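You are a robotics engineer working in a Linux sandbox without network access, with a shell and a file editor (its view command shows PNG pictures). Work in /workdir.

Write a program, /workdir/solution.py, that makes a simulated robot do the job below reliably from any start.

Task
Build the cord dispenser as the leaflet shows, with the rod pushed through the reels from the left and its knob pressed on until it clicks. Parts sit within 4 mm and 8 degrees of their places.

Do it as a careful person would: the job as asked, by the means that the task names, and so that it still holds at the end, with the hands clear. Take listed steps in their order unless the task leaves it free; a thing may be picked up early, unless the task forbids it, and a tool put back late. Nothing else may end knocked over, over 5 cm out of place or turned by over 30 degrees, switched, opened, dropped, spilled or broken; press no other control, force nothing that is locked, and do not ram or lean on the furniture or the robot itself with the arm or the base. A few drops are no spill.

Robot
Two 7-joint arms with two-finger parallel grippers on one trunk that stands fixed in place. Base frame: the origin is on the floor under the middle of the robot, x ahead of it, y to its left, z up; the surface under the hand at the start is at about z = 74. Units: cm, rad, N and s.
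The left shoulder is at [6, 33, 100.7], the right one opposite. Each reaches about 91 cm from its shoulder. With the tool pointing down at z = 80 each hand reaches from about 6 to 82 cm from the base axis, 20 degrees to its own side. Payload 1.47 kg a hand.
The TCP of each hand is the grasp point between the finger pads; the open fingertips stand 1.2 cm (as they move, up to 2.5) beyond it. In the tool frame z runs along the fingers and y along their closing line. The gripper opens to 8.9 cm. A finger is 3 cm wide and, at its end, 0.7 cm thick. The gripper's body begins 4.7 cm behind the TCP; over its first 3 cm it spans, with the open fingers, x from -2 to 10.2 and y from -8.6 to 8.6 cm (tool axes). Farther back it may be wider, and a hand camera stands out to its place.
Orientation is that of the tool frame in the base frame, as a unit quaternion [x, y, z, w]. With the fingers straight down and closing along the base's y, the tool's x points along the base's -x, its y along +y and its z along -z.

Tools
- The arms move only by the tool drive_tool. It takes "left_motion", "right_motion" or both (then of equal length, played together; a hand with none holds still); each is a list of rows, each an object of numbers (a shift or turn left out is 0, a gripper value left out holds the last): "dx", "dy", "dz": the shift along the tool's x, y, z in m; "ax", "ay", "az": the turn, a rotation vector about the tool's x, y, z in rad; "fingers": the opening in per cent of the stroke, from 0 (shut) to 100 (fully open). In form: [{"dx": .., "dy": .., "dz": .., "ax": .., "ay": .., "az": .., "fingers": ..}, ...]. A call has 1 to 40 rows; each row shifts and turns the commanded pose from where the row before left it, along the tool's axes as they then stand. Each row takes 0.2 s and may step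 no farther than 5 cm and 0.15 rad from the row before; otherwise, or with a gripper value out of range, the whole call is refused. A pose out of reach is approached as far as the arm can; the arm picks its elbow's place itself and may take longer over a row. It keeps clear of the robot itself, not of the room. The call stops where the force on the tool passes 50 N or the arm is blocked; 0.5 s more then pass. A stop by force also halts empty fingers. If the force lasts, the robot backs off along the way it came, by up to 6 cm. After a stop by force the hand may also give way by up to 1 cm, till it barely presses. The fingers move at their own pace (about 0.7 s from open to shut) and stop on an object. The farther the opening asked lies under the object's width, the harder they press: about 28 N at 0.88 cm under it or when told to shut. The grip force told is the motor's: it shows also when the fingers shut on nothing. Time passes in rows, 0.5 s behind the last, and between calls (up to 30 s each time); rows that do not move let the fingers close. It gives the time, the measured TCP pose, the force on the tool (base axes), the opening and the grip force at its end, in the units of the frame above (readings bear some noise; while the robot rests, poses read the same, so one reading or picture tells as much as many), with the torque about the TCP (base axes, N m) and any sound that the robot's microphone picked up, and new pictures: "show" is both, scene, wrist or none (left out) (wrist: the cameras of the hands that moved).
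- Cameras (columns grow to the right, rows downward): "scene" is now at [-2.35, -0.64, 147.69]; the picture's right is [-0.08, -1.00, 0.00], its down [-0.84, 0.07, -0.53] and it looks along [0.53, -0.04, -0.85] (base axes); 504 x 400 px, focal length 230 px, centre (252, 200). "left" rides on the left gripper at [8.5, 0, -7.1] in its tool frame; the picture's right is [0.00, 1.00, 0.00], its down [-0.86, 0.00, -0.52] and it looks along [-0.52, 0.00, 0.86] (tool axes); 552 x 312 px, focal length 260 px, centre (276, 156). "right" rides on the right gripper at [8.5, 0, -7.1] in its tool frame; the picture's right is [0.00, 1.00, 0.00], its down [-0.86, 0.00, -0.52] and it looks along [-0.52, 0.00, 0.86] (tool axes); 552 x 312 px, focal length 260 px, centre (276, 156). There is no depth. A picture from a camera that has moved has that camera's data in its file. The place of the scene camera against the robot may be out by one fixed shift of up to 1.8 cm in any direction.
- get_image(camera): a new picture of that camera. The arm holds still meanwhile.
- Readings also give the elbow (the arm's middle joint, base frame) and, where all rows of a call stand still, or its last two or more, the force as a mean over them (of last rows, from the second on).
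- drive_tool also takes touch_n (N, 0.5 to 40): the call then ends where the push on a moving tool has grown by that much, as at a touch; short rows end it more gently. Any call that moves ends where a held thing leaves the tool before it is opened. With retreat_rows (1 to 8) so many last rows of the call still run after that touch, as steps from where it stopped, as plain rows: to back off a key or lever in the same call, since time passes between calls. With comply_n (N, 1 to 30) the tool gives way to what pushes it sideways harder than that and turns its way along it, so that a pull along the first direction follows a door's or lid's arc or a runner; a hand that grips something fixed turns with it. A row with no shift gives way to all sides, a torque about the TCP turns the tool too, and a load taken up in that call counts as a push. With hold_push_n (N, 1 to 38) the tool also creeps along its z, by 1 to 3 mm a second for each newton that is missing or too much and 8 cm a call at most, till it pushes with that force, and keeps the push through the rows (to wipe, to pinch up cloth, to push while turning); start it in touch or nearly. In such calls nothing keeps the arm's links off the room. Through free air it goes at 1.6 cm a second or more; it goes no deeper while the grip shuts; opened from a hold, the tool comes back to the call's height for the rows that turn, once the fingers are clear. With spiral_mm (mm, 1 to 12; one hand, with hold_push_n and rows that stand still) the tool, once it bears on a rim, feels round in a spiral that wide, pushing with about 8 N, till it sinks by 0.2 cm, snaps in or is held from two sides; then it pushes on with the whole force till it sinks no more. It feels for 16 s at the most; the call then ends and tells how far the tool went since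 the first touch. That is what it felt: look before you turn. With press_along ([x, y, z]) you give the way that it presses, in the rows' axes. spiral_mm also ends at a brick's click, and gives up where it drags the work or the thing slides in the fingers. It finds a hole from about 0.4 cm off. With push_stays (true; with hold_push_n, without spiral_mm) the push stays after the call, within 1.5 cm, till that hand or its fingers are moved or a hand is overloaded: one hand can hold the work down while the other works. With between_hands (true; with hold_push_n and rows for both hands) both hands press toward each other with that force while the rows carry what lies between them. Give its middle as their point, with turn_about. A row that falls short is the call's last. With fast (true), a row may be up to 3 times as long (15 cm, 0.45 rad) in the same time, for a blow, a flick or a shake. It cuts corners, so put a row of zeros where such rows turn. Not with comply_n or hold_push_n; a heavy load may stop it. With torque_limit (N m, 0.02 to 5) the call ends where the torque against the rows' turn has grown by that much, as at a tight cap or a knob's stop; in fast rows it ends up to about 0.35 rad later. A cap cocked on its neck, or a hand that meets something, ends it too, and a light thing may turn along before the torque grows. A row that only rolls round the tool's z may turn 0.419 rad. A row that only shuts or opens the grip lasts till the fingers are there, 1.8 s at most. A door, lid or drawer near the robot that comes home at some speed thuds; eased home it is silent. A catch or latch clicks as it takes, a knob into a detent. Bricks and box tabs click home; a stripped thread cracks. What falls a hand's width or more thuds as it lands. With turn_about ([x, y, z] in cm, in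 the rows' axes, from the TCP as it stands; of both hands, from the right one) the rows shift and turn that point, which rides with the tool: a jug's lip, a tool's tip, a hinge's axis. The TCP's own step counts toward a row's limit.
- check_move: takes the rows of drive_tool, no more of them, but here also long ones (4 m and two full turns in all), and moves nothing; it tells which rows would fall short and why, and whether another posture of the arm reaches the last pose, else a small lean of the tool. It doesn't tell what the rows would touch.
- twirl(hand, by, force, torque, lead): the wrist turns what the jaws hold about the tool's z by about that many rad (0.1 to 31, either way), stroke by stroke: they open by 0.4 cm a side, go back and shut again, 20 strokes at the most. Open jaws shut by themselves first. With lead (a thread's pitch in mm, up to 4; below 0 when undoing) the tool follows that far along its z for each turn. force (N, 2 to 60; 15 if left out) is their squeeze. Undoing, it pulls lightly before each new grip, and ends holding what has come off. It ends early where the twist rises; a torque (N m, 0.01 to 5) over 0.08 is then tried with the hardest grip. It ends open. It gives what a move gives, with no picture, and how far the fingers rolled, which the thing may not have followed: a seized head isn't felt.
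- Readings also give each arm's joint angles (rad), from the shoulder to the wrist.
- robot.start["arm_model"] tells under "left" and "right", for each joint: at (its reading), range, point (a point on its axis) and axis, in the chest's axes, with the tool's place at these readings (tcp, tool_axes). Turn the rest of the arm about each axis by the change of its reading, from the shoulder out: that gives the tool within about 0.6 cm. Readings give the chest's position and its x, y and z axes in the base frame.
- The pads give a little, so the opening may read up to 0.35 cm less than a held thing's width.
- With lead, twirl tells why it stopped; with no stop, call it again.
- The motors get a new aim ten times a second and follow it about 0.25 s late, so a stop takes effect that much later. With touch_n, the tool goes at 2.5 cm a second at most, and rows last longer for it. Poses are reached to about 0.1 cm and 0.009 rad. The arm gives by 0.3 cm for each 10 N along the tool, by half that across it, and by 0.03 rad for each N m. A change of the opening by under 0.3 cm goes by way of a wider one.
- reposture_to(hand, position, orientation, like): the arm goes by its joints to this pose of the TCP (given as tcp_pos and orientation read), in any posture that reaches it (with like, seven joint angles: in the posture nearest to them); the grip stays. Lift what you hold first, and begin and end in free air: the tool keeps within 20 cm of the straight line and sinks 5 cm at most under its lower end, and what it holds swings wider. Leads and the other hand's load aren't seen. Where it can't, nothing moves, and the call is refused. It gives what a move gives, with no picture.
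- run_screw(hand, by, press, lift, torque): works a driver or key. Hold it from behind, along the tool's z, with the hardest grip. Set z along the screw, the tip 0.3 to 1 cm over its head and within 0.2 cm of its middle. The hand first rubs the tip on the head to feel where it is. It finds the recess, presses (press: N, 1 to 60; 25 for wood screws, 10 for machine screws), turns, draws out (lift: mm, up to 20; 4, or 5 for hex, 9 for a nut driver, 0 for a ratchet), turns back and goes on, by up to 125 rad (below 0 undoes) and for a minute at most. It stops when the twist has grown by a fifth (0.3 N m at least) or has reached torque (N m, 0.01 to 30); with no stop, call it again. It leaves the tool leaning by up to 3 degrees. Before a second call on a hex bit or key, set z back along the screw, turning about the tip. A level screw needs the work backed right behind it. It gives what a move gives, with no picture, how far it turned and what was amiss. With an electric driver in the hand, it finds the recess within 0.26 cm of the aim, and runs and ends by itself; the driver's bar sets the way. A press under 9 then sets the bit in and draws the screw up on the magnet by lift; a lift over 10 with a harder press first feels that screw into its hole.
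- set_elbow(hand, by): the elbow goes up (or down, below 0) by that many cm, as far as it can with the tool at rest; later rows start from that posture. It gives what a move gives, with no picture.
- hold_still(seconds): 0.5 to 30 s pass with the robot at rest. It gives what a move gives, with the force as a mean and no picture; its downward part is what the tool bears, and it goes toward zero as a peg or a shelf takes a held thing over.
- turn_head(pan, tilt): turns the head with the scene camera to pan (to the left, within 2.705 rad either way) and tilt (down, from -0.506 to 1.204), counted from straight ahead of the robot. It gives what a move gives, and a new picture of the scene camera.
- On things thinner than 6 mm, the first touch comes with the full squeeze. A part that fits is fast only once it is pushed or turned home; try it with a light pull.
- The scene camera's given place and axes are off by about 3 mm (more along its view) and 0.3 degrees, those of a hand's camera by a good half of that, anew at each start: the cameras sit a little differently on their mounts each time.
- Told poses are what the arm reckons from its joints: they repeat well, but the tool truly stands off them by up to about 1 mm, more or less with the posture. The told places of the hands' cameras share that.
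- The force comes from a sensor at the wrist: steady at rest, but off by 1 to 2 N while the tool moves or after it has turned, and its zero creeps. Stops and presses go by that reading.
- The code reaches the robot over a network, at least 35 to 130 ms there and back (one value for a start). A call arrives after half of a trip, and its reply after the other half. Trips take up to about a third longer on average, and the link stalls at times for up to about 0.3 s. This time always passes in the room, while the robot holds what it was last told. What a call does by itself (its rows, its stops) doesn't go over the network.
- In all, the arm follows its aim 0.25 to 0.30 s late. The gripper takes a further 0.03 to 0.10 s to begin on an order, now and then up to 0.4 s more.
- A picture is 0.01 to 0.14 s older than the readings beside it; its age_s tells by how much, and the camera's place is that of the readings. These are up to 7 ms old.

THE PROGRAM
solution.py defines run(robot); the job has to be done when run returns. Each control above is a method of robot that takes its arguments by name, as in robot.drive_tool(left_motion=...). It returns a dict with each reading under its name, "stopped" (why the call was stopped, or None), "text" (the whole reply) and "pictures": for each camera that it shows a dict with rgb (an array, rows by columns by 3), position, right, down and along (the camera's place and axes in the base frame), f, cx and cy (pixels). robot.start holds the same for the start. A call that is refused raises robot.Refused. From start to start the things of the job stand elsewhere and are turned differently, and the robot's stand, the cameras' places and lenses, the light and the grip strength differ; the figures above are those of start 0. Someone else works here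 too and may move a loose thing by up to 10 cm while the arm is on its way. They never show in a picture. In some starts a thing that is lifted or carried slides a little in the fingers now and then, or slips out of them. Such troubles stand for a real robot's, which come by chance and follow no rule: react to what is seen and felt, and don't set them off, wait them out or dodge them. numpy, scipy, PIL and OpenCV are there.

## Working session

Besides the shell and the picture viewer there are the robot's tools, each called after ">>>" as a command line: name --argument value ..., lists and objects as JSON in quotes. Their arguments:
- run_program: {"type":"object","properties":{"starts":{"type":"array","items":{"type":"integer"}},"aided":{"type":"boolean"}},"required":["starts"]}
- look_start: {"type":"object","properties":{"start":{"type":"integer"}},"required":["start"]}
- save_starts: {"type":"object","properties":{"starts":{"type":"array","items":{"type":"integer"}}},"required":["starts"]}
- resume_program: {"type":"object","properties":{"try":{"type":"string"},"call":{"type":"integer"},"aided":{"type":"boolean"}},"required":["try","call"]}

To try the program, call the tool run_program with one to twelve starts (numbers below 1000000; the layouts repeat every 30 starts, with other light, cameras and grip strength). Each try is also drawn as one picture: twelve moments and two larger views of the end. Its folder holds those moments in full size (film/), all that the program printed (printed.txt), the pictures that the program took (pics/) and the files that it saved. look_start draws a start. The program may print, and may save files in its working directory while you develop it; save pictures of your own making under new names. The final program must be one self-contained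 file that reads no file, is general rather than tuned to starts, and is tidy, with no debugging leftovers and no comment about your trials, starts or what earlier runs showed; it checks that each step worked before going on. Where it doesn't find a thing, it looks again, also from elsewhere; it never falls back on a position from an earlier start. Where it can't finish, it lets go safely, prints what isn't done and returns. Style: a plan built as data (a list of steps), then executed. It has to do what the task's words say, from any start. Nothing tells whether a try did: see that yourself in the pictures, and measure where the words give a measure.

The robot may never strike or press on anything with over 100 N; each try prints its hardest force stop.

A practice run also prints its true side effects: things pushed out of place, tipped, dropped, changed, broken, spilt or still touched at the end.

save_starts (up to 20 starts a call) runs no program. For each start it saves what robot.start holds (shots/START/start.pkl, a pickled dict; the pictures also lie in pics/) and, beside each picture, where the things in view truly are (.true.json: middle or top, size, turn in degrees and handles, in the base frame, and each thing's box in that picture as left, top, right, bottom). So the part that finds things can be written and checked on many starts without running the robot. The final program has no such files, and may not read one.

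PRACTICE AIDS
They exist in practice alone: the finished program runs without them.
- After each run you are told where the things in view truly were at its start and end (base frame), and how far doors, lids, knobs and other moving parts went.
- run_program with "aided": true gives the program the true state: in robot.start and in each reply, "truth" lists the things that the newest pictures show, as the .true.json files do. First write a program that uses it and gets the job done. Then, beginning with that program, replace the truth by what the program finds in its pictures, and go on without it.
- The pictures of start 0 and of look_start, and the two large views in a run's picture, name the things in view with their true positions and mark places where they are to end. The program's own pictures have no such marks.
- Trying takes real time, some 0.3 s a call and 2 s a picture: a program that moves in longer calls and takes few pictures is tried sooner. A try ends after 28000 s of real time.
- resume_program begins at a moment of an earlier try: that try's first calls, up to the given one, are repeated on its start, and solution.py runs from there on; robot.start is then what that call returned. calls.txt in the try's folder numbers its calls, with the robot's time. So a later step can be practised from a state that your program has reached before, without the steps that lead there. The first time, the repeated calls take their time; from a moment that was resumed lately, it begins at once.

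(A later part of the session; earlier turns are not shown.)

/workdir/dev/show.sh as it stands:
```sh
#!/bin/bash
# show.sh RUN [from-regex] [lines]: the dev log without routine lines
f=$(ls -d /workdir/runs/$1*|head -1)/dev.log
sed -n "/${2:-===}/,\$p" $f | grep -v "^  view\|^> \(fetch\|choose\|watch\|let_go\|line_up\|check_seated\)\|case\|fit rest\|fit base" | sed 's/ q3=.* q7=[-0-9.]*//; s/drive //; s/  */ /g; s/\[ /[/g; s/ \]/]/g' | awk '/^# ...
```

```bash
cd /workdir; ls runs | tail -20; dev/show.sh 032_start3 "=== step 9" 150
```

```text
031_start54
031_start55
031_start56
031_start57
031_start59
031_start60
031_start61
031_start62
032_start0
032_start1
032_start19
032_start26
032_start29
032_start3
032_start36
032_start37
032_start39
032_start43
032_start63
032_start64
=== step 9 knob on the rod (after call 251)
> review rod
 offset rod [-0.1 0.01 -0.07] rot [0. -0.04 -0.06]
 reviewed rod [0.84, 0.84, 0.35] off [-0.11 -0. -0.07] err[-0.07 -0.03 -0.12]
 way right->right z[-0.37 -0.21 -0.9] w2.2 o4.4 cpu 0.3
> pick knob
 fit knob 0.92 moved [-0.03 -0.08 -0.01] err[-0.08 -0.07 -0.07]
#259 t441.5 r n14 {'touch_n': 5} p[50.18 -20.06 77.25] F[0.4 0. 0.] o4.35 g0.2 
 fit knob 0.85 moved [-0.08 -0.06 0.02] rot [0.01 0.01 -0.] err[-0.16 -0.13 -0.05]
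#263 t449.1 r n20 {} p[45.23 -17.41 85.38] F[0.4 -2.1 -0.8] o0.0 g20.7 ['heard: thud, thud']
#264 t449.9 r n2 {} p[45.14 -17.37 85.32] F[0. -1.6 -1.] o0.0 g20.4 STOP row 1 (right hand): the held thing left the tool; the commanded pose is now the 
!!! a part slipped out of the fingers
> recover
=== step 9 knob on the rod (after call 265)
> review rod
 offset rod [-0.11 -0. -0.07] rot [0. -0.01 -0.01]
 reviewed rod [0.86, 0.86, 0.32] off [-0.14 0.01 -0.] err[-0.09 -0.02 -0.06]
#270 t460.3 repos r n0 {} p[48.83 -21.19 100.97] F[-0.1 -1.4 -1.1] o8.88 g0.0 
> hunt knob
 locate knob 0.58 at [43.93 1.43 79.27] up [-0.72 0.25 0.65] err[53.73 28.23 78.17] cpu 1.5
 locate knob 0.00 at [45.41 -11.08 78.26] up [1. -0. 0.02] err[55.21 15.72 77.16] cpu 1.2
 search comb 0.58 at [30.45 20.37 74.] err[-0.15 0.06 0.]
> hunt knob
 locate knob 0.47 at [46.19 -1.29 80.81] up [-0.1 -0.03 -1.] err[55.99 25.51 79.71] cpu 1.4
#300 t534.4 repos r n0 {} p[47.7 -3.72 94.04] F[-0.7 -0.3 -0.2] o8.88 g0.0 
 locate knob 0.45 at [45.19 -11.07 76.56] up [1. -0. -0.03] err[54.99 15.73 75.46] cpu 0.7
 search comb 0.50 at [30.52 20.3 74.] err[-0.08 0. -0.]
> hunt knob
 locate knob 0.29 at [46.03 -11.09 77.73] up [0.98 -0. 0.18] err[55.83 15.71 76.63] cpu 0.1
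#313 t566.0 repos r n0 {} p[54.37 -10.04 101.01] F[-0.4 -0.9 -0.4] o8.88 g0.1 
> hunt knob
 locate knob 0.58 at [46.17 13.98 75.74] up [-0.96 0.02 -0.27] err[55.97 40.78 74.64] cpu 1.6
 locate knob 0.27 at [45.86 13.85 75.77] up [-0.97 -0.02 -0.23] err[55.66 40.65 74.67] cpu 1.7
#323 t594.6 repos r n0 {} p[40.38 -41.99 101.02] F[-0.7 -0.9 -0.1] o8.88 g0.1 
#327 t599.4 repos r n0 {} p[40.37 -29.98 100.97] F[-0.6 -0.5 -0.4] o8.88 g0.1 
> hunt knob
 locate knob 0.00 cpu 0.1
 search base 0.61 at [44.46 -3.01 74.] err[-0.24 -0. 0.07]
> hunt knob
 locate knob 0.48 at [44.5 0.95 81.14] up [-0.9 -0.15 0.41] err[54.3 27.75 80.04] cpu 1.5
 locate knob 0.56 at [44.43 0.92 81.18] up [-0.87 -0.11 0.48] err[54.23 27.72 80.08] cpu 1.2
> drag_free knob
!!! there is no way to take hold of the knob
> recover
=== step 9 knob on the rod (after call 341)
> review rod
 offset rod [-0.14 0.01 -0.] rot [-0. -0.01 0.01]
 reviewed rod [0.86, 0.86, 0.37] off [-0.1 0.01 -0.08] err[-0.08 -0.05 -0.12]
#348 t649.9 repos l n0 {} p[48.02 -5.1 101.] F[-0.6 -0.7 0.3] o8.88 g0.0 
> hunt knob
 locate knob 0.11 at [46.19 -10.66 78.44] up [1. -0.03 0.01] err[55.99 16.14 77.34] cpu 1.2
> hunt knob
 locate knob 0.38 at [18.17 28.66 73.6] up [-0.95 -0.3 -0.13] err[27.97 55.46 72.5] cpu 0.9
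#364 t680.3 repos l n0 {} p[23.58 24.59 87.39] F[0.5 -0.7 -0.1] o8.88 g0.0 
 locate knob 0.00 cpu 0.1
> hunt knob
 locate knob 0.00 cpu 1.5
#375 t706.7 repos r n0 {} p[37.58 -18.04 101.04] F[-0.6 -1.6 -1.1] o8.88 g0.1 
 search rest 0.55 at [39.35 18.19 73.98] err[-1.95 -1.91 -1.02]
 search comb 0.52 at [30.55 20.35 74.] err[-0.05 0.05 -0.]
> hunt knob
 locate knob 0.24 at [45.76 -11.08 77.81] up [0.98 -0.02 0.2] err[55.56 15.72 76.71] cpu 0.1
#382 t718.9 repos r n0 {} p[45.54 -21.96 100.99] F[-0.8 -1.5 -0.8] o8.88 g0.1 
 search comb 0.57 at [30.52 20.29 74.] err[-0.08 -0.02 -0.]
> hunt knob
 locate knob 0.51 at [46.81 -1.37 80.62] up [-0.07 0.11 -0.99] err[56.61 25.43 79.52] cpu 1.6
#393 t753.2 repos r n0 {} p[50.93 -4.36 93.17] F[-1.1 -0.4 -0.2] o8.88 g0.0 
 search rest 0.58 at [41.2 20.25 73.97] err[-0.1 0.15 -1.03]
#398 t768.3 repos r n0 {} p[47.22 1.75 93.76] F[-0.4 -1. -1.] o8.88 g0.0 
 locate knob 0.48 at [44.47 0.85 81.08] up [0.83 0.07 0.56] err[54.27 27.65 79.98] cpu 0.1
> drag_free knob
!!! there is no way to take hold of the knob
> recover
=== step 9 knob on the rod (after call 400)
> review rod
 offset rod [-0.1 0.01 -0.08] rot [0. -0.04 0.04]
 reviewed rod [0.86, 0.86, 0.37] off [-0.15 -0.01 -0.01] err[-0.06 -0.01 -0.06]
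#409 t803.9 repos l n0 {} p[48.07 -5.16 100.96] F[-0.1 -0.3 0.2] o8.88 g0.0 
> hunt knob
 locate knob 0.00 cpu 1.7
> hunt knob
 locate knob 0.00 cpu 0.9
> hunt knob
 locate knob 0.00 cpu 1.7
#428 t837.4 repos r n0 {} p[37.65 -17.96 101.] F[-0.3 -1.6 -1.3] o8.88 g0.1 
 search comb 0.56 at [30.51 20.35 74.] err[-0.1 0.05 -0.]
> hunt knob
 locate knob 0.05 at [43.98 0.64 81.65] up [0.81 0.22 0.54] err[53.78 27.44 80.55] cpu 0.1
#435 t848.4 repos r n0 {} p[45.6 -22.04 101.02] F[-0.3 -1.5 -1.3] o8.88 g0.0 
 search comb 0.57 at [30.54 20.44 74.01] err[-0.06 0.13 0.01]
> hunt knob
 locate knob 0.46 at [46.89 -1.17 80.32] up [-0.44 0.07 -0.89] err[56.69 25.63 79.22] cpu 1.6
 locate knob 0.36 at [44.37 0.88 80.99] up [0.78 0.3 0.55] err[54.17 27.68 79.89] cpu 1.3
 search base 0.60 at [44.46 -3. 73.99] err[-0.24 0.01 0.06]
> hunt knob
 locate knob 0.39 at [49.53 1.57 80.92] up [-1. 0.06 0.04] err[59.33 28.37 79.82] cpu 1.5
 search rest 0.48 at [41.16 20.28 73.96] err[-0.15 0.18 -1.04]
 locate knob 0.32 at [44.33 0.95 81.01] up [0.67 0.31 0.67] err[54.13 27.75 79.91] cpu 1.5
> hunt knob
 locate knob 0.44 at [49.47 2.74 81.46] up [-0.95 -0.11 0.31] err[59.27 29.54 80.36] cpu 1.4
 search rest 0.41 at [41.16 20.29 73.95] err[-0.14 0.19 -1.05]
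 locate knob 0.40 at [44.56 0.91 81.29] up [0.69 0.23 0.68] err[54.36 27.71 80.19] cpu 1.6
> hunt knob
 locate knob 0.51 at [44.47 1.21 80.73] up [0.79 0.09 0.61] err[54.27 28.01 79.63] cpu 1.1
 search comb 0.43 at [32.86 19.68 74.] err[2.26 -0.62 -0.]
 locate knob 0.62 at [44.36 1.07 80.94] up [0.86 0.13 0.5] err[54.16 27.87 79.84] cpu 1.4
> drag_free knob
!!! there is no way to take hold of the knob
> recover
=== step 9 knob on the rod (after call 491)
> review rod
 offset rod [-0.15 -0.01 -0.01] rot [-0. -0.07 0.1]
 reviewed rod [0.86, 0.86, 0.37] off [-0.11 0.01 -0.04] err[-0.05 -0.04 -0.09]
#498 t999.6 repos l n0 {} p[47.96 -4.9 100.96] F[-0.3 -1. 0.] o8.88 g0.1 
> hunt knob
 locate knob 0.09 at [44.34 1.1 81.74] up [0.94 0.05 0.34] err[54.14 27.9 80.64] cpu 1.6
> hunt knob
 locate knob 0.26 at [38.65 14.28 76.02] up [-0.9 0.01 -0.43] err[48.45 41.08 74.92] cpu 1.3
> hunt knob
 locate knob 0.00 cpu 1.5
#517 t1035.8 repos r n0 {} p[37.61 -17.99 101.] F[-0.1 -2.2 -1.7] o8.88 g0.1 
 search comb 0.55 at [30.55 20.38 74.] err[-0.05 0.08 0.]
> hunt knob
 locate knob 0.33 at [45.51 -10.88 76.63] up [0.98 -0.01 0.19] err[55.31 15.92 75.53] cpu 0.1
#524 t1046.9 repos r n0 {} p[48.13 -7.68 89.35] F[0.2 -1.6 -1.3] o8.88 g0.1 
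#529 t1061.0 repos r n0 {} p[47.44 -14.43 89.38] F[-0.4 -0.9 -0.4] o8.88 g0.0 
 locate knob 0.49 at [48.27 0.77 80.42] up [-0.51 -0.26 0.82] err[58.07 27.57 79.32] cpu 1.4
> drag_free knob
!!! there is no way to take hold of the knob
> recover
=== step 9 knob on the rod (after call 531)
> review rod
 offset rod [-0.11 0.01 -0.04] rot [-0. -0.07 0.08]
 reviewed rod [0.86, 0.86, 0.32] off [-0.16 0. -0.01] err[-0.09 0. -0.07]
> hunt knob
 locate knob 0.52 at [43.94 1.29 79.72] up [-0.95 0.21 -0.25] err[53.74 28.09 78.62] cpu 1.0
#549 t1113.6 repos l n0 {} p[42.04 0.03 92.59] F[-0.1 -1.2 0.3] o8.88 g0.0 
 locate knob 0.28 at [42.17 12.98 76.76] up [-0.44 0.17 -0.88] err[51.97 39.78 75.66] cpu 1.0
 search base 0.60 at [44.53 -3.11 73.99] err[-0.17 -0.1 0.06]
> hunt knob
 locate knob 0.68 at [44.89 1.01 81.68] up [-0.85 0.02 0.53] err[54.69 27.81 80.58] cpu 1.2
 locate knob 0.19 at [48.71 0.98 80.19] up [0.48 0.16 0.86] err[58.51 27.78 79.09] cpu 1.0
> hunt knob
 locate knob 0.99 at [19.42 26.53 75.58] up [-0.36 0.55 0.75] err[29.22 53.33 74.48] cpu 0.7
#571 t1160.4 repos l n0 {} p[18.57 19.68 87.44] F[-0.7 -1.6 0.6] o8.88 g0.0 
 locate knob 0.05 at [19.24 26.32 75.88] up [-0.59 0.73 0.36] err[29.04 53.12 74.78] cpu 0.0
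> hunt knob
 locate knob 0.61 at [48.49 1.36 79.69] up [-0.97 -0.01 0.22] err[58.29 28.16 78.59] cpu 1.0
 search rest 0.52 at [41.15 20.27 73.95] err[-0.15 0.17 -1.05]
 locate knob 0.27 at [48.25 1.31 79.73] up [-1. -0. 0.1] err[58.05 28.11 78.63] cpu 1.1
```

```bash
cd /workdir; cat dev/src/7_hands*
```

```text
# ---------------------------------------------------------------- moving and looking

CRUISE = TABLE + 9.5
HOVER = 8.0
DETOURS = ((0, 0, 0), (5, 0, 0), (0, 6, 0), (10, 0, 0), (0, 0, 8), (0, 13, 0), (16, 0, 0), (10, 0, 10))
PARKING = {"left": ((44, 22), (56, 21), (38, 21)), "right": ((36, -30), (34, -56))}
SEARCH_SPOTS = ((42, 14), (42, -16), (58, 14), (58, -16), (32, 8), (34, -12), (44, -36), (60, -34), (62, 0))


class Scout:
    """Moves the hands through free air and finds things with their cameras."""

    def __init__(self, robot):
        self.body = Body(robot)
        self.world = World(self.body)
        self.surveyed = False

    def loaded(self, arm, tool, opening=None):
        """The solids of a hand at this pose, with what it carries."""
        solids = [(tool, hand_blocks(round(opening or arm.opening, 1)))]
        for name, local in self.world.load(arm).items():
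            solids.append((tool @ local, SHAPES[name].blocks))
        return solids

    def cruise(self, arm, goal):
        """The height that a hand keeps on its way: an empty one above everything, a load just above what is near."""
        held = list(self.world.load(arm))
        if not held:
            return CRUISE
        track = np.linspace(arm.aim[:2, 3], goal[:2, 3], 12)
        corners = corners_of(self.world.solids(held + ["leaflet"]))
        near = np.linalg.norm(corners[:, None, :2] - track, axis=2).min(1) < SHAPES[held[0]].radius + 9
        return 1.5 + corners[near, 2].max(initial=TABLE)

    def route(self, arm, goal, joints, opening):
        """Waypoints to the goal that pass over everything, the wrist turning the way that its joints allow.

        None if the other hand is in the way.
        """
        held, other, cruise = list(self.world.load(arm)), self.body.other(arm), self.cruise(arm, goal)
        count = int(max(gap(arm.aim, goal) / 5, np.abs(joints - arm.joints).max() / 0.3)) + 1
        shares = np.arange(count + 1) / count
        plain = [pose(blend(arm.aim, goal, s)[:3, 3], arm.chain(arm.joints + s * (joints - arm.joints))[0][:3, :3])
                 for s in shares]
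        plain[0], plain[-1] = arm.aim, goal
        routes = []
        for inward, outward, up in DETOURS:
            tools, room, apart = [], 2.0, 2.0
            for share, tool in zip(shares, plain):
                aside = inward * unit((self.world.front + 6 - tool[0, 3], 6 * arm.side - tool[1, 3], 0.1))
                tool = pose((aside + (0, outward * arm.side, up)) * min(1, 2 * np.sin(PI * share))) @ tool
                tool = shift(z=max(0, cruise - lowest(self.loaded(arm, tool, opening)))) @ tool
                tools.append(tool)
                if share > 0:
                    solids = self.loaded(arm, tool, opening)
                    room = min(room, self.world.room(solids, held) + (share == 1))
                    apart = min(apart, separation(solids, self.loaded(other, other.tool)) - (share < 1))
            if apart > 0.3:
                routes.append((min(room, apart), tools))
                if min(room, apart) > 1.4:
                    break
        return max(routes, key=first)[1] if routes else None

    def travel(self, arm, goal, opening=None, firm=False):
        """Goes to a pose in free air and arrives with the elbow up. Unless firm, the other hand may be sent aside."""
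        joints = arm.solve(goal)
        if joints is None:
            raise Trouble(f"a pose is out of the {arm.name} hand's reach")
        if gap(arm.aim, goal) > 3 or np.abs(joints - arm.joints).max() > 0.5:
            route = self.route(arm, goal, joints, opening)
            if route is None and not firm:
                self.park(self.body.other(arm), goal)
                route = self.route(arm, goal, joints, opening)
            if route is None:
                raise Trouble("the hands are in each other's way")
            self.body.drive(arm, route, opening=opening)
            above = arm.solve(route[-1])
            if above is not None and (np.abs(above - arm.joints).max() > 0.45 or gap(arm.tool, route[-1]) > 1):
                with contextlib.suppress(Trouble):
                    self.body.reposture(arm, route[-1], above)
                if gap(arm.tool, route[-1]) > 2:
                    raise Trouble(f"the {arm.name} hand did not get through")
        self.body.move(arm, goal, opening=opening, still=1)

    def descend(self, arm, goal, slack=0.0):
        """A straight move that backs off from an unexpected touch, unless that comes within slack of the goal."""
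        start = arm.aim
        if self.body.drive(arm, [goal], step=0.5, still=1, touch_n=5)["stopped"]:
            if gap(arm.tool, goal) > slack:
                self.body.drive(arm, [start])
                raise Trouble(f"the {arm.name} hand met something on its way")
            self.body.drive(arm, [arm.aim @ shift(z=-0.15)])

    def park(self, arm, clear_of=None):
        """Takes a hand up to its own side, away from a pose if one is given."""
        spots = PARKING[arm.name]
        spot = spots[0] if clear_of is None else max(spots, key=lambda s: min(np.linalg.norm(clear_of[:2, 3] - s), 24))
        goal = shift(*spot, TABLE + 24) @ turn(Z, -arm.side * PI / 2) @ DOWN
        if gap(arm.tool, goal) > 2:
            self.travel(arm, goal, None if self.world.load(arm) else STROKE, firm=True)

    def look(self, arm):
        return self.world.view(arm, self.body.robot.get_image(camera=arm.name)["pictures"][arm.name])

    def look_from(self, arm, tool):
        if self.world.room([(tool, hand_blocks(STROKE))]) < 1:
            raise Trouble(f"there is no room for the {arm.name} hand to look from")
        self.travel(arm, tool, STROKE)
        view = self.look(arm)
        self.world.observe(view)
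        return view

    def free_arm(self, spot):
        """The empty hand that is better placed for a spot."""
        return min(self.body.arms, key=lambda arm: (bool(self.world.load(arm)), -arm.side * spot[1]))

    @staticmethod
    def overhead(arm, x, y):
        """The pose from which the camera looks straight down on the table round this point."""
        tool = shift(x + 3.6, y, TABLE + 27) @ DOWN @ turn(Y, 0.54)
        if arm.solve(tool) is None:
            tool = shift(x - 3.6, y, TABLE + 27) @ turn(Z, PI) @ DOWN @ turn(Y, 0.54)
        return tool

    def close_ups(self, arm, point, side):
        """Up to two poses from which the camera sees a point from near by, if possible from this side and the other."""
        other = self.body.other(arm)
        tools, joints, other_hand = [], arm.joints, self.loaded(other, other.tool)
        for swing, lean in ((0, 0.45), (PI, 0.45), (PI / 2, 0.45), (-PI / 2, 0.45), (0, 0)):
            out, options = apply(turn(Z, side + swing) @ turn(Y, lean), Z), []
            for roll in SPINS[::3]:
                tool = frame(point + 23 * out, -out, roll[:3, 0]) @ inverse(arm.mount)
                hand = [(tool, hand_blocks(STROKE))]
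                if tool[2, 2] < -0.7 and min(self.world.room(hand), separation(hand, other_hand)) > 2:
                    if (posture := arm.solve(tool)) is not None:
                        options.append((np.abs(posture - joints).sum(), tool, posture))
            if options and len(tools) < 2:
                _, tool, joints = min(options, key=first)
                tools.append(tool)
        return tools

    def survey(self):
        """Calibrates the hand cameras and finds what is on the table."""
        start, world = self.body.robot.start["pictures"], self.world
        for arm in self.body.arms:
            arm.mount = camera_on_fingers([start[arm.name]], arm.opening)
        views = [world.view(arm, start[arm.name]) for arm in self.body.arms]
        for view in views:
            world.follow_all(view)
        if (leaflet := find_leaflet(views, world.solids())) is not None:
            world.put("leaflet", leaflet)
        middle, views = world.place("base")[0, 3] - 5 if world.known("base") else 44, []
        for arm in self.body.arms:
            self.travel(arm, self.overhead(arm, np.clip(middle, 38, 56), 17 if arm.side > 0 else -21), STROKE)
            picture = self.body.robot.get_image(camera=arm.name)["pictures"][arm.name]
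            arm.mount = camera_on_fingers([start[arm.name], picture], arm.opening)
            views.append(world.view(arm, picture))
        world.confirm(views)
        self.surveyed = True
        for name in PARTS:
            self.find(name)

    def is_surveyed(self):
        return self.surveyed

    def find(self, name):
        """Looks over the table until the part's place is known: first in its usual stance, then in any attitude."""
        world, spots = self.world, list(SEARCH_SPOTS)
        if name in world.last_seen:
            last = apply(world.last_seen[name], SHAPES[name].middle)[:2]
            spots = [last] + sorted(spots, key=lambda spot: np.linalg.norm(last - spot))
        for thorough, spot in itertools.product((True,) if name in world.fallen else (False, True), spots):
            if world.known(name):
                return
            arm, (x, y) = self.free_arm(spot), np.clip(spot, (32, -38), (62, 14))
            with contextlib.suppress(Trouble):
                asides = (-6, 6) if thorough else (0,)
                views = [self.look_from(arm, self.overhead(arm, x, y + aside)) for aside in asides]
                if thorough and not world.known(name):
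                    self.hunt(name, views)
        if not world.known(name):
            raise Trouble(f"the {name} is nowhere to be seen")

    def hunt(self, name, views):
        """Seeks a part in any attitude in two views from afar, and makes sure of it from near by."""
        world = self.world
        hints = [world.last_seen[name]] if name in world.last_seen else []
        if world.known("base"):
            hints.append(world.place("base") @ PARTS[name].seat)
        score, place = world.locate(name, views, hints)
        if score < GONE:
            return
        middle = apply(place, SHAPES[name].paint_middle)
        arm = self.free_arm(middle)
        if gap(self.body.other(arm).tool, place) < 30:
            self.park(self.body.other(arm), place)
        tools = self.close_ups(arm, middle, bearing(place))
        if len(tools) == 2:
            score, place = world.locate(name, [self.look_from(arm, tool) for tool in tools], hints + [place])
        if score > PLAUSIBLE:
            world.fallen.add(name)
            world.set_down(name, place)


# ---------------------------------------------------------------- picking, passing and putting down

# How a part gets into the base: the likeness in which the picker takes it, that grip and its opening,
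# and the hand and grip that then seat it (None if it has to be put down first).
Way = collections.namedtuple("Way", "likeness picker pick opening fitter grip")
AWKWARD = 19
LEANS = (0, 0.4, -0.4, 0.75, -0.75)
DRAG = 4.0


def wide(grip):
    return min(grip.width + 2.2, STROKE)


class Hands(Scout):
    """Gets parts from where they lie into the right grip."""

    def __init__(self, robot):
        super().__init__(robot)
        self.grip, self.way, self.missed = {}, {}, collections.defaultdict(list)

    def pick_posture(self, arm, name, tool, width):
        """What it costs to take a part with the tool at this pose, the opening for it and the wrist's angle.

        None where it can't be done.
        """
        if tool[2, 2] > -0.66 or lowest([(tool, hand_blocks(width))]) < TABLE + 0.05:
            return None
        for play in (2.2, 1.0):
            opening = min(width + play, STROKE)
            hands = [(tool @ shift(z=-back), hand_blocks(opening)) for back in (0, 2, 4, HOVER)]
            room = self.world.room(hands + [(tool, hand_blocks(width))], [name])
            if room > 0.08 and lowest(hands) > TABLE:
                break
        else:
            return None
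        low, high = arm.solve(tool), arm.solve(tool @ shift(z=-HOVER))
        if low is None or high is None or np.abs(low - high).max() > 1:
            return None
        misses = sum(alike(tool, other, 1.5, 0.35) for other in self.missed[name])
        cost = 3 / (0.5 + min(room, 2.5)) + 2 * (2.2 - play) + 6 * (1 + tool[2, 2]) + 4 * abs(tool[2, 1]) + 4 * misses
        return cost + 0.2 * abs(low[6]) - 0.03 * arm.side * tool[1, 3], opening, low[6]

    def fit_posture(self, arm, name, grip, base):
        """What it costs to seat a part in this grip with the wrist and the camera on the arm's own side."""
        tool = base @ PARTS[name].seat @ grip.tool
        if arm.side * tool[1, 2] > 0.2 or (arm.side * tool[1, 0] < -0.7 and name != "base"):
            return None
        joints = arm.solve(tool)
        room = self.world.room([(tool, hand_blocks(grip.width))], [name, "base"])
        return None if joints is None or room < 0.1 else (1 / min(room, 2.5) + 0.2 * abs(joints[6]), joints[6])

    def seating_ways(self, name, base):
        """Ways, with their costs, to get a part into a grip that seats it, by one hand or by both."""
        part, place = PARTS[name], self.world.place(name)
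        for fitter, grip in itertools.product(self.body.arms, part.grips):
            fitting = self.fit_posture(fitter, name, grip, base)
            if fitting is None or self.world.load(fitter):
                continue
            picks = [(fitter, grip)] + [(self.body.other(fitter), other) for other in part.helps
                                        if self.meeting_axes(fitter, grip, other) is not None]
            for (picker, pick), likeness in itertools.product(picks, part.likenesses):
                if picking := self.pick_posture(picker, name, place @ likeness @ pick.tool, pick.width):
                    cost = picking[0] + fitting[0] + (0.2 * abs(picking[2] - fitting[1]) if picker is fitter else 4)
                    yield cost, Way(likeness, picker, pick, picking[1], fitter, grip)

    def loose_ways(self, name):
        """Ways, with their costs, to lift a part from an awkward place and put it down in the open."""
        shape, place = SHAPES[name], self.world.place(name)
        down, arm = -place[2, :3], self.free_arm(place[:3, 3])
        pinches = [pinch for pinch in PARTS[name].pinches if abs(pinch[1] @ down) < (0.72 if shape.period else 0.3)]
        for (middle, closing, width), lean, aside, sense in itertools.product(pinches, LEANS, (0, 1, -1), (1, -1)):
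            approach = apply(turn(closing, lean), unit(down - closing * (closing @ down)))
            across = np.cross(closing, approach)
            start, shallowest = middle + aside * across, 0.3
            if shape.period:
                between = shape.edges[np.abs((shape.edges[:, :3] - start) @ across) < 1.3, :3]
                shallowest = ((between - start) @ approach).min(initial=0) + 0.6
            for depth in np.arange(min(shallowest + 1.2, 1), shallowest - 0.01, -0.15):
                pick, = grips(start + depth * approach, approach, closing, width, [sense])
                if picking := self.pick_posture(arm, name, place @ pick.tool, width):
                    cost = picking[0] + self.settling(name, place, place @ pick.tool)[0]
                    cost += abs(aside) + shallowest - depth + 0.3 * np.linalg.norm(middle - shape.middle)
                    yield cost, Way(UPRIGHT, arm, pick, picking[1], None, None)
                    break

    def choose_way(self, name, base):
        """The best way to take a part, or None."""
        cost, way = min(self.seating_ways(name, base), key=first, default=(np.inf, None))
        if cost > AWKWARD:
            cost, way = min([(cost - 10, way), *self.loose_ways(name)], key=first)
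        return way

    def sight(self, name, view):
        """Measures a part that is about to be taken, and forgets it if the view shows that it is gone."""
        world = self.world
        if name not in world.observe(view) and world.known(name):
            if world.holder(name) is None:
                world.follow(name, view, 0.3)
            else:
                guess = world.place(name)
                if world.holder(name) == "rest":
                    guess = shift(z=TABLE + ON_REST[name][2, 3] - guess[2, 3]) @ guess
                score, place = world.fit(name, guess, [view], ON_TABLE * (0.1, 0.1, 0.3, 1, 1, 0.1))
                if score is not None and score > PLAUSIBLE:
                    world.put(name, place, world.holder(name))
                elif score is not None and score < GONE:
                    world.forget(name)
        if not world.known(name):
            raise Trouble(f"the {name} is not where it was")

    def close_on(self, arm, name, grip, opening):
        self.body.set_fingers(arm, 0)
        if not -0.75 < arm.opening - grip.width < 0.35:
            self.body.set_fingers(arm, opening)
            self.body.drive(arm, [arm.aim @ shift(z=-HOVER)])
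            raise Trouble(f"the fingers did not close on the {name}")
        self.world.things[name], self.grip[name] = (arm, inverse(grip.tool)), grip

    def hover_over(self, arm, name, tool, opening):
        """Takes a hand to just above this pose in a part's frame, and tells whether the part is still there."""
        thought = self.world.place(name)
        if gap(self.body.other(arm).tool, thought) < 24:
            self.park(self.body.other(arm), thought)
        self.travel(arm, thought @ tool @ shift(z=-HOVER), opening)
        self.sight(name, self.look(arm))
        return alike(self.world.place(name), thought, 1.2, 0.2)

    def pick(self, name, way):
        """Takes a part up, unless it turns out to lie elsewhere, so that the way has to be chosen anew."""
        arm, world, tool = way.picker, self.world, way.likeness @ way.pick.tool
        self.missed[name].append(world.place(name) @ tool)
        if not self.hover_over(arm, name, tool, way.opening):
            return
        goal = world.place(name) @ tool
        try:
            self.body.move(arm, goal @ shift(z=2 - HOVER))
            self.descend(arm, goal, 0.4)
            score, place = world.fit(name, world.place(name), [self.look(arm)])
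            if score is not None and (score < GONE or not alike(place, world.place(name), 0.6, 0.15)):
                self.body.move(arm, goal @ shift(z=-HOVER))
                raise Trouble(f"the {name} is not between the fingers")
            self.close_on(arm, name, way.pick, way.opening)
        except Trouble:
            world.forget(name)
            raise
        self.missed[name].pop()
        self.way[name] = way
        self.body.drive(arm, self.way_out(arm, name), step=1.0)

    def drag_free(self, name):
        """Draws a part that cannot be gripped where it lies into the open, with the shut fingertips pressed on it."""
        world, shape, place = self.world, SHAPES[name], self.world.place(name)
        middle, options = apply(place, shape.middle), []
        arm = self.free_arm(middle)

        def openness(pull):
            room = sum(world.room([(pose(share * pull) @ place, shape.blocks)], [name]) for share in (0.2, 0.5, 1))
            return room - 5 * (middle[0] + pull[0] < world.front)

        pull = pose(max((DRAG * spin[:3, 0] for spin in SPINS), key=openness))
        for spin in SPINS[::2]:
            tool = pose(middle + fingertip(0) * Z) @ spin @ DOWN
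            tools = (shift(z=HOVER) @ tool, tool, pull @ tool)
            if all(arm.solve(each) is not None for each in tools):
                options.append((world.room([(each, hand_blocks(0)) for each in tools], [name]), tool))
        room, tool = max(options, key=first, default=(0, None))
        if room < 0.2 or name == "base":
            world.forget(name)
            raise Trouble(f"there is no way to take hold of the {name}")
        if self.hover_over(arm, name, inverse(place) @ tool, 0):
            world.forget(name)
            if self.body.drive(arm, [tool], step=0.4, touch_n=3)["stopped"]:
                self.body.drive(arm, [pull @ arm.aim], step=0.4, hold_push_n=3)
            self.body.move(arm, shift(z=HOVER) @ arm.aim, step=2)

    def way_out(self, arm, name):
        """Waypoints that lift a part clear; the rod is first drawn out of the base if its tip is in there."""
        tool, world = arm.aim, self.world
        if name == "rod" and world.known("base"):
            x, y, z = apply(inverse(world.place("base")) @ world.place(name), ROD_LENGTH * Z)
            if abs(x) < WALL_X + 0.3 and np.hypot(y - AXLE_Y, z - AXLE_Z) < 1.3:
                tool = pose(-(x + WALL_X + 0.8) * world.place(name)[:3, 2]) @ tool
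        return [tool, shift(z=2.5) @ tool]

    def holds(self, arm, name):
        return -0.75 < arm.opening - self.grip[name].width < 0.35

    def check_held(self, arm, name, views):
        """Measures how a part sits in the fingers. One view shows whether it has slid, two show where it is."""
        world, before, middle = self.world, self.world.place(name), SHAPES[name].middle
        if not self.holds(arm, name):
            raise Trouble(f"the {name} has slipped out")
        gripped, local = inverse(self.grip[name].tool), world.things[name][1]
        pitch = turn_between(UPRIGHT, local @ inverse(gripped))[1]
        centre = apply(local, middle)
        loose, swings = (UNTURNED, (0,)) if name == "rod" else (IN_FINGERS, (-0.15, 0, 0.15))

        def tried(x, z, swing, spread=loose):
            axes = turn(Y, pitch + swing) @ gripped
            at = centre + (x, 0, z)
            at[1] = apply(gripped, middle)[1]
            guess = arm.tool @ pose(at - apply(axes, middle)) @ axes
            score, place = world.fit(name, guess, views, spread, arm.tool[:3, :3], (3, 2, 1.5))
            change = np.linalg.norm(apply(place, middle) - apply(before, middle))
            return (score or 0) - 0.04 * change - 0.1 * angle(before, place), place

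        score, place = tried(0, 0, 0, loose if len(views) > 1 else AT_REST)
        if score < SURE or not alike(place, before, 0.15, 0.025):
            starts = itertools.product((-0.8, -0.4, 0, 0.4, 0.8), (-0.8, -0.4, 0, 0.4, 0.8, 1.3), swings)
            score, place = max((tried(*start) for start in starts), key=first)
        elif len(views) == 1:
            return
        if score < GONE:
            raise Trouble(f"the {name} is not seen in the fingers")
        world.put(name, place, arm)

    @staticmethod
    def meeting_axes(taker, taking, giving):
        """The part's turn at which two hands in these grips lean toward each other; None if they would clash."""
        if separation([(taking.tool, hand_blocks(wide(taking)))], [(giving.tool, hand_blocks(wide(giving)))]) < 0.1:
            return None
        a, b = taking.tool[:3, 2], giving.tool[:3, 2]
        down, left = unit(a + b), unit(b - a) * taker.side
        return turn(X, 0.26 * taker.side) @ inverse(pose(axes=np.column_stack([np.cross(left, -down), left, -down])))

    def meeting_place(self, name, way):
        """A low place over a free patch of the table, beside the base, where both hands can hold the part."""
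        axes, base = self.meeting_axes(way.fitter, way.grip, way.pick), self.world.place("base")
        near = np.array([min(base[0, 3], 56), base[1, 3] - 16 * way.fitter.side])
        spots = self.world.open_spots(name, near, 6)[:60]
        for height, spot in itertools.product((9, 11, 14, 17, 20), spots):
            place = shift(*spot, TABLE + height) @ axes
            holds = ((way.picker, place @ way.pick.tool), (way.fitter, place @ way.grip.tool))
            poses = [(arm, tool @ shift(z=back)) for arm, tool in holds for back in (0, -HOVER)]
            hands = [(tool, hand_blocks(STROKE)) for _, tool in poses]
            if (lowest(hands) > TABLE + 4 and self.world.room(hands, [name]) > 2.5
                    and all(arm.solve(tool) is not None for arm, tool in poses)):
                return place
        raise Trouble(f"there is no room to pass the {name} on")

    def pass_on(self, name, way):
        """Hands a part over in the air."""
        giver, taker, world = way.picker, way.fitter, self.world
        self.travel(giver, self.meeting_place(name, way) @ way.pick.tool)
        self.check_held(giver, name, [self.look(giver)])
        self.travel(taker, world.place(name) @ way.grip.tool @ shift(z=-HOVER), wide(way.grip), firm=True)
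        for back in (-3.0, 0.0):
            score, place = world.fit(name, world.place(name), [self.look(taker)], LOOSE * 0.3)
            if (score or 0) < PLAUSIBLE:
                self.body.move(taker, taker.aim @ shift(z=-4))
                raise Trouble(f"the {taker.name} hand does not see the {name}")
            world.put(name, place, giver)
            self.descend(taker, place @ way.grip.tool @ shift(z=back))
        self.close_on(taker, name, way.grip, wide(way.grip))
        self.body.set_fingers(giver, wide(way.pick))
        self.body.move(giver, giver.aim @ shift(z=-HOVER))

    def settling(self, name, place, tool):
        """To settle a part that is held like this in a stance: the cost, the hand's turn and the whole turn."""
        shape, options = SHAPES[name], []
        hand = corners_of([(tool, hand_blocks(2.0))])
        for (rank, stance), likeness in itertools.product(enumerate(shape.stances), PARTS[name].likenesses):
            up = place[:3, :3] @ (stance @ inverse(likeness))[2, :3]
            axis, swing = unit(np.cross(up, Z) + 1e-9), np.arccos(np.clip(up[2], -1, 1))
            for share in (1, 0.8, 0.6, 0.4, 0):
                spin = turn(axis, share * swing)
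                depth = apply(spin @ place, shape.corners)[:, 2].min() - apply(spin, hand)[:, 2].min()
                awkward = (spin @ tool)[2, 2] > -0.64 or depth > 0.6
                options.append((1.5 * rank + swing + 6 * (1 - share) * swing + 20 * awkward, spin, turn(axis, swing)))
                if not awkward:
                    break
        return min(options, key=first)

    def seats_from(self, name, place):
        """Whether the held part could be taken in a grip that seats it, if it lay at this pose."""
        world, held = self.world, self.world.things[name]
        world.put(name, place)
        handy = world.known("base") and any(cost < AWKWARD for cost, _ in self.seating_ways(name, world.place("base")))
        world.things[name] = held
        return handy

    def resting_goal(self, arm, name):
        """The tool's pose that lays its part down in the open, if possible so that it is handy to take again."""
        world, shape, place, goals = self.world, SHAPES[name], self.world.place(name), []
        _, spin, whole = self.settling(name, place, arm.tool)
        near = blend(place, world.place("base"), 0.4) if world.known("base") else place
        spots = world.open_spots(name, near[:3, 3], shape.radius + 4)[:40]
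        for spot, yaw in itertools.product(spots, (0, 1, -1, 2, -2, 3)):
            goal = shape.laid(turn(Z, yaw) @ spin @ place, spot) @ inverse(world.things[name][1])
            goal = shift(z=TABLE - lowest(self.loaded(arm, goal))) @ goal
            if (len(goals) < 30 and world.room(self.loaded(arm, goal, wide(self.grip[name])), [name]) > 1.5
                    and all(arm.solve(shift(z=up) @ goal) is not None for up in (0, HOVER))):
                goals.append(goal)
                if self.seats_from(name, shape.laid(turn(Z, yaw) @ whole @ place, spot)):
                    return goal
        if not goals:
            raise Trouble(f"there is no room to put the {name} down")
        return goals[0]

    def put_down(self, name):
        """Puts a held part down in the open, to be looked for again."""
        world, arm = self.world, self.world.holder(name)
        goal = self.resting_goal(arm, name)
        self.travel(arm, shift(z=3) @ goal)
        self.body.drive(arm, [shift(z=-0.8) @ goal], step=0.3, touch_n=3)
        self.body.drive(arm, [shift(z=0.15) @ arm.aim])
        world.forget(name)
        self.body.set_fingers(arm, wide(self.grip[name]))
        self.body.move(arm, arm.aim @ shift(z=-HOVER), step=2)

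    def fetch(self, name, base):
        """Gets a part into a grip that seats it in the base at that pose, and gives the arm."""
        for _ in range(8):
            holder, way = self.world.holder(name), self.way.get(name)
            if not isinstance(holder, Arm):
                self.find(name)
                if way := self.choose_way(name, base):
                    self.pick(name, way)
                else:
                    self.drag_free(name)
            elif way.fitter is None:
                self.put_down(name)
            elif holder is not way.fitter:
                self.pass_on(name, way)
            else:
                return holder
        raise Trouble(f"the {name} could not be brought into the right grip")

    def let_go(self, arm, name, holder, spread=1.2):
        """Opens the fingers a little, leaves the part with its new holder and draws the hand back."""
        self.world.put(name, self.world.place(name), holder)
        self.body.set_fingers(arm, min(self.grip[name].width + spread, STROKE))
        self.body.move(arm, shift(z=HOVER) @ arm.aim, step=2.5, still=1)

    def recover(self, put_down):
        """After trouble: notes what the fingers have lost, lifts both hands clear and, if asked, empties them."""
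        for arm in self.body.arms:
            for name in self.world.load(arm):
                if not self.holds(arm, name):
                    self.world.forget(name)
        for arm in self.body.arms:
            rise = CRUISE - lowest(self.loaded(arm, arm.tool))
            if rise > 0.5 and gap(*[arm.tool for arm in self.body.arms]) > 12:
                self.body.drive(arm, [shift(z=rise) @ arm.aim], step=2)
        for arm in self.body.arms if put_down else ():
            for name in self.world.load(arm):
                self.put_down(name)
```

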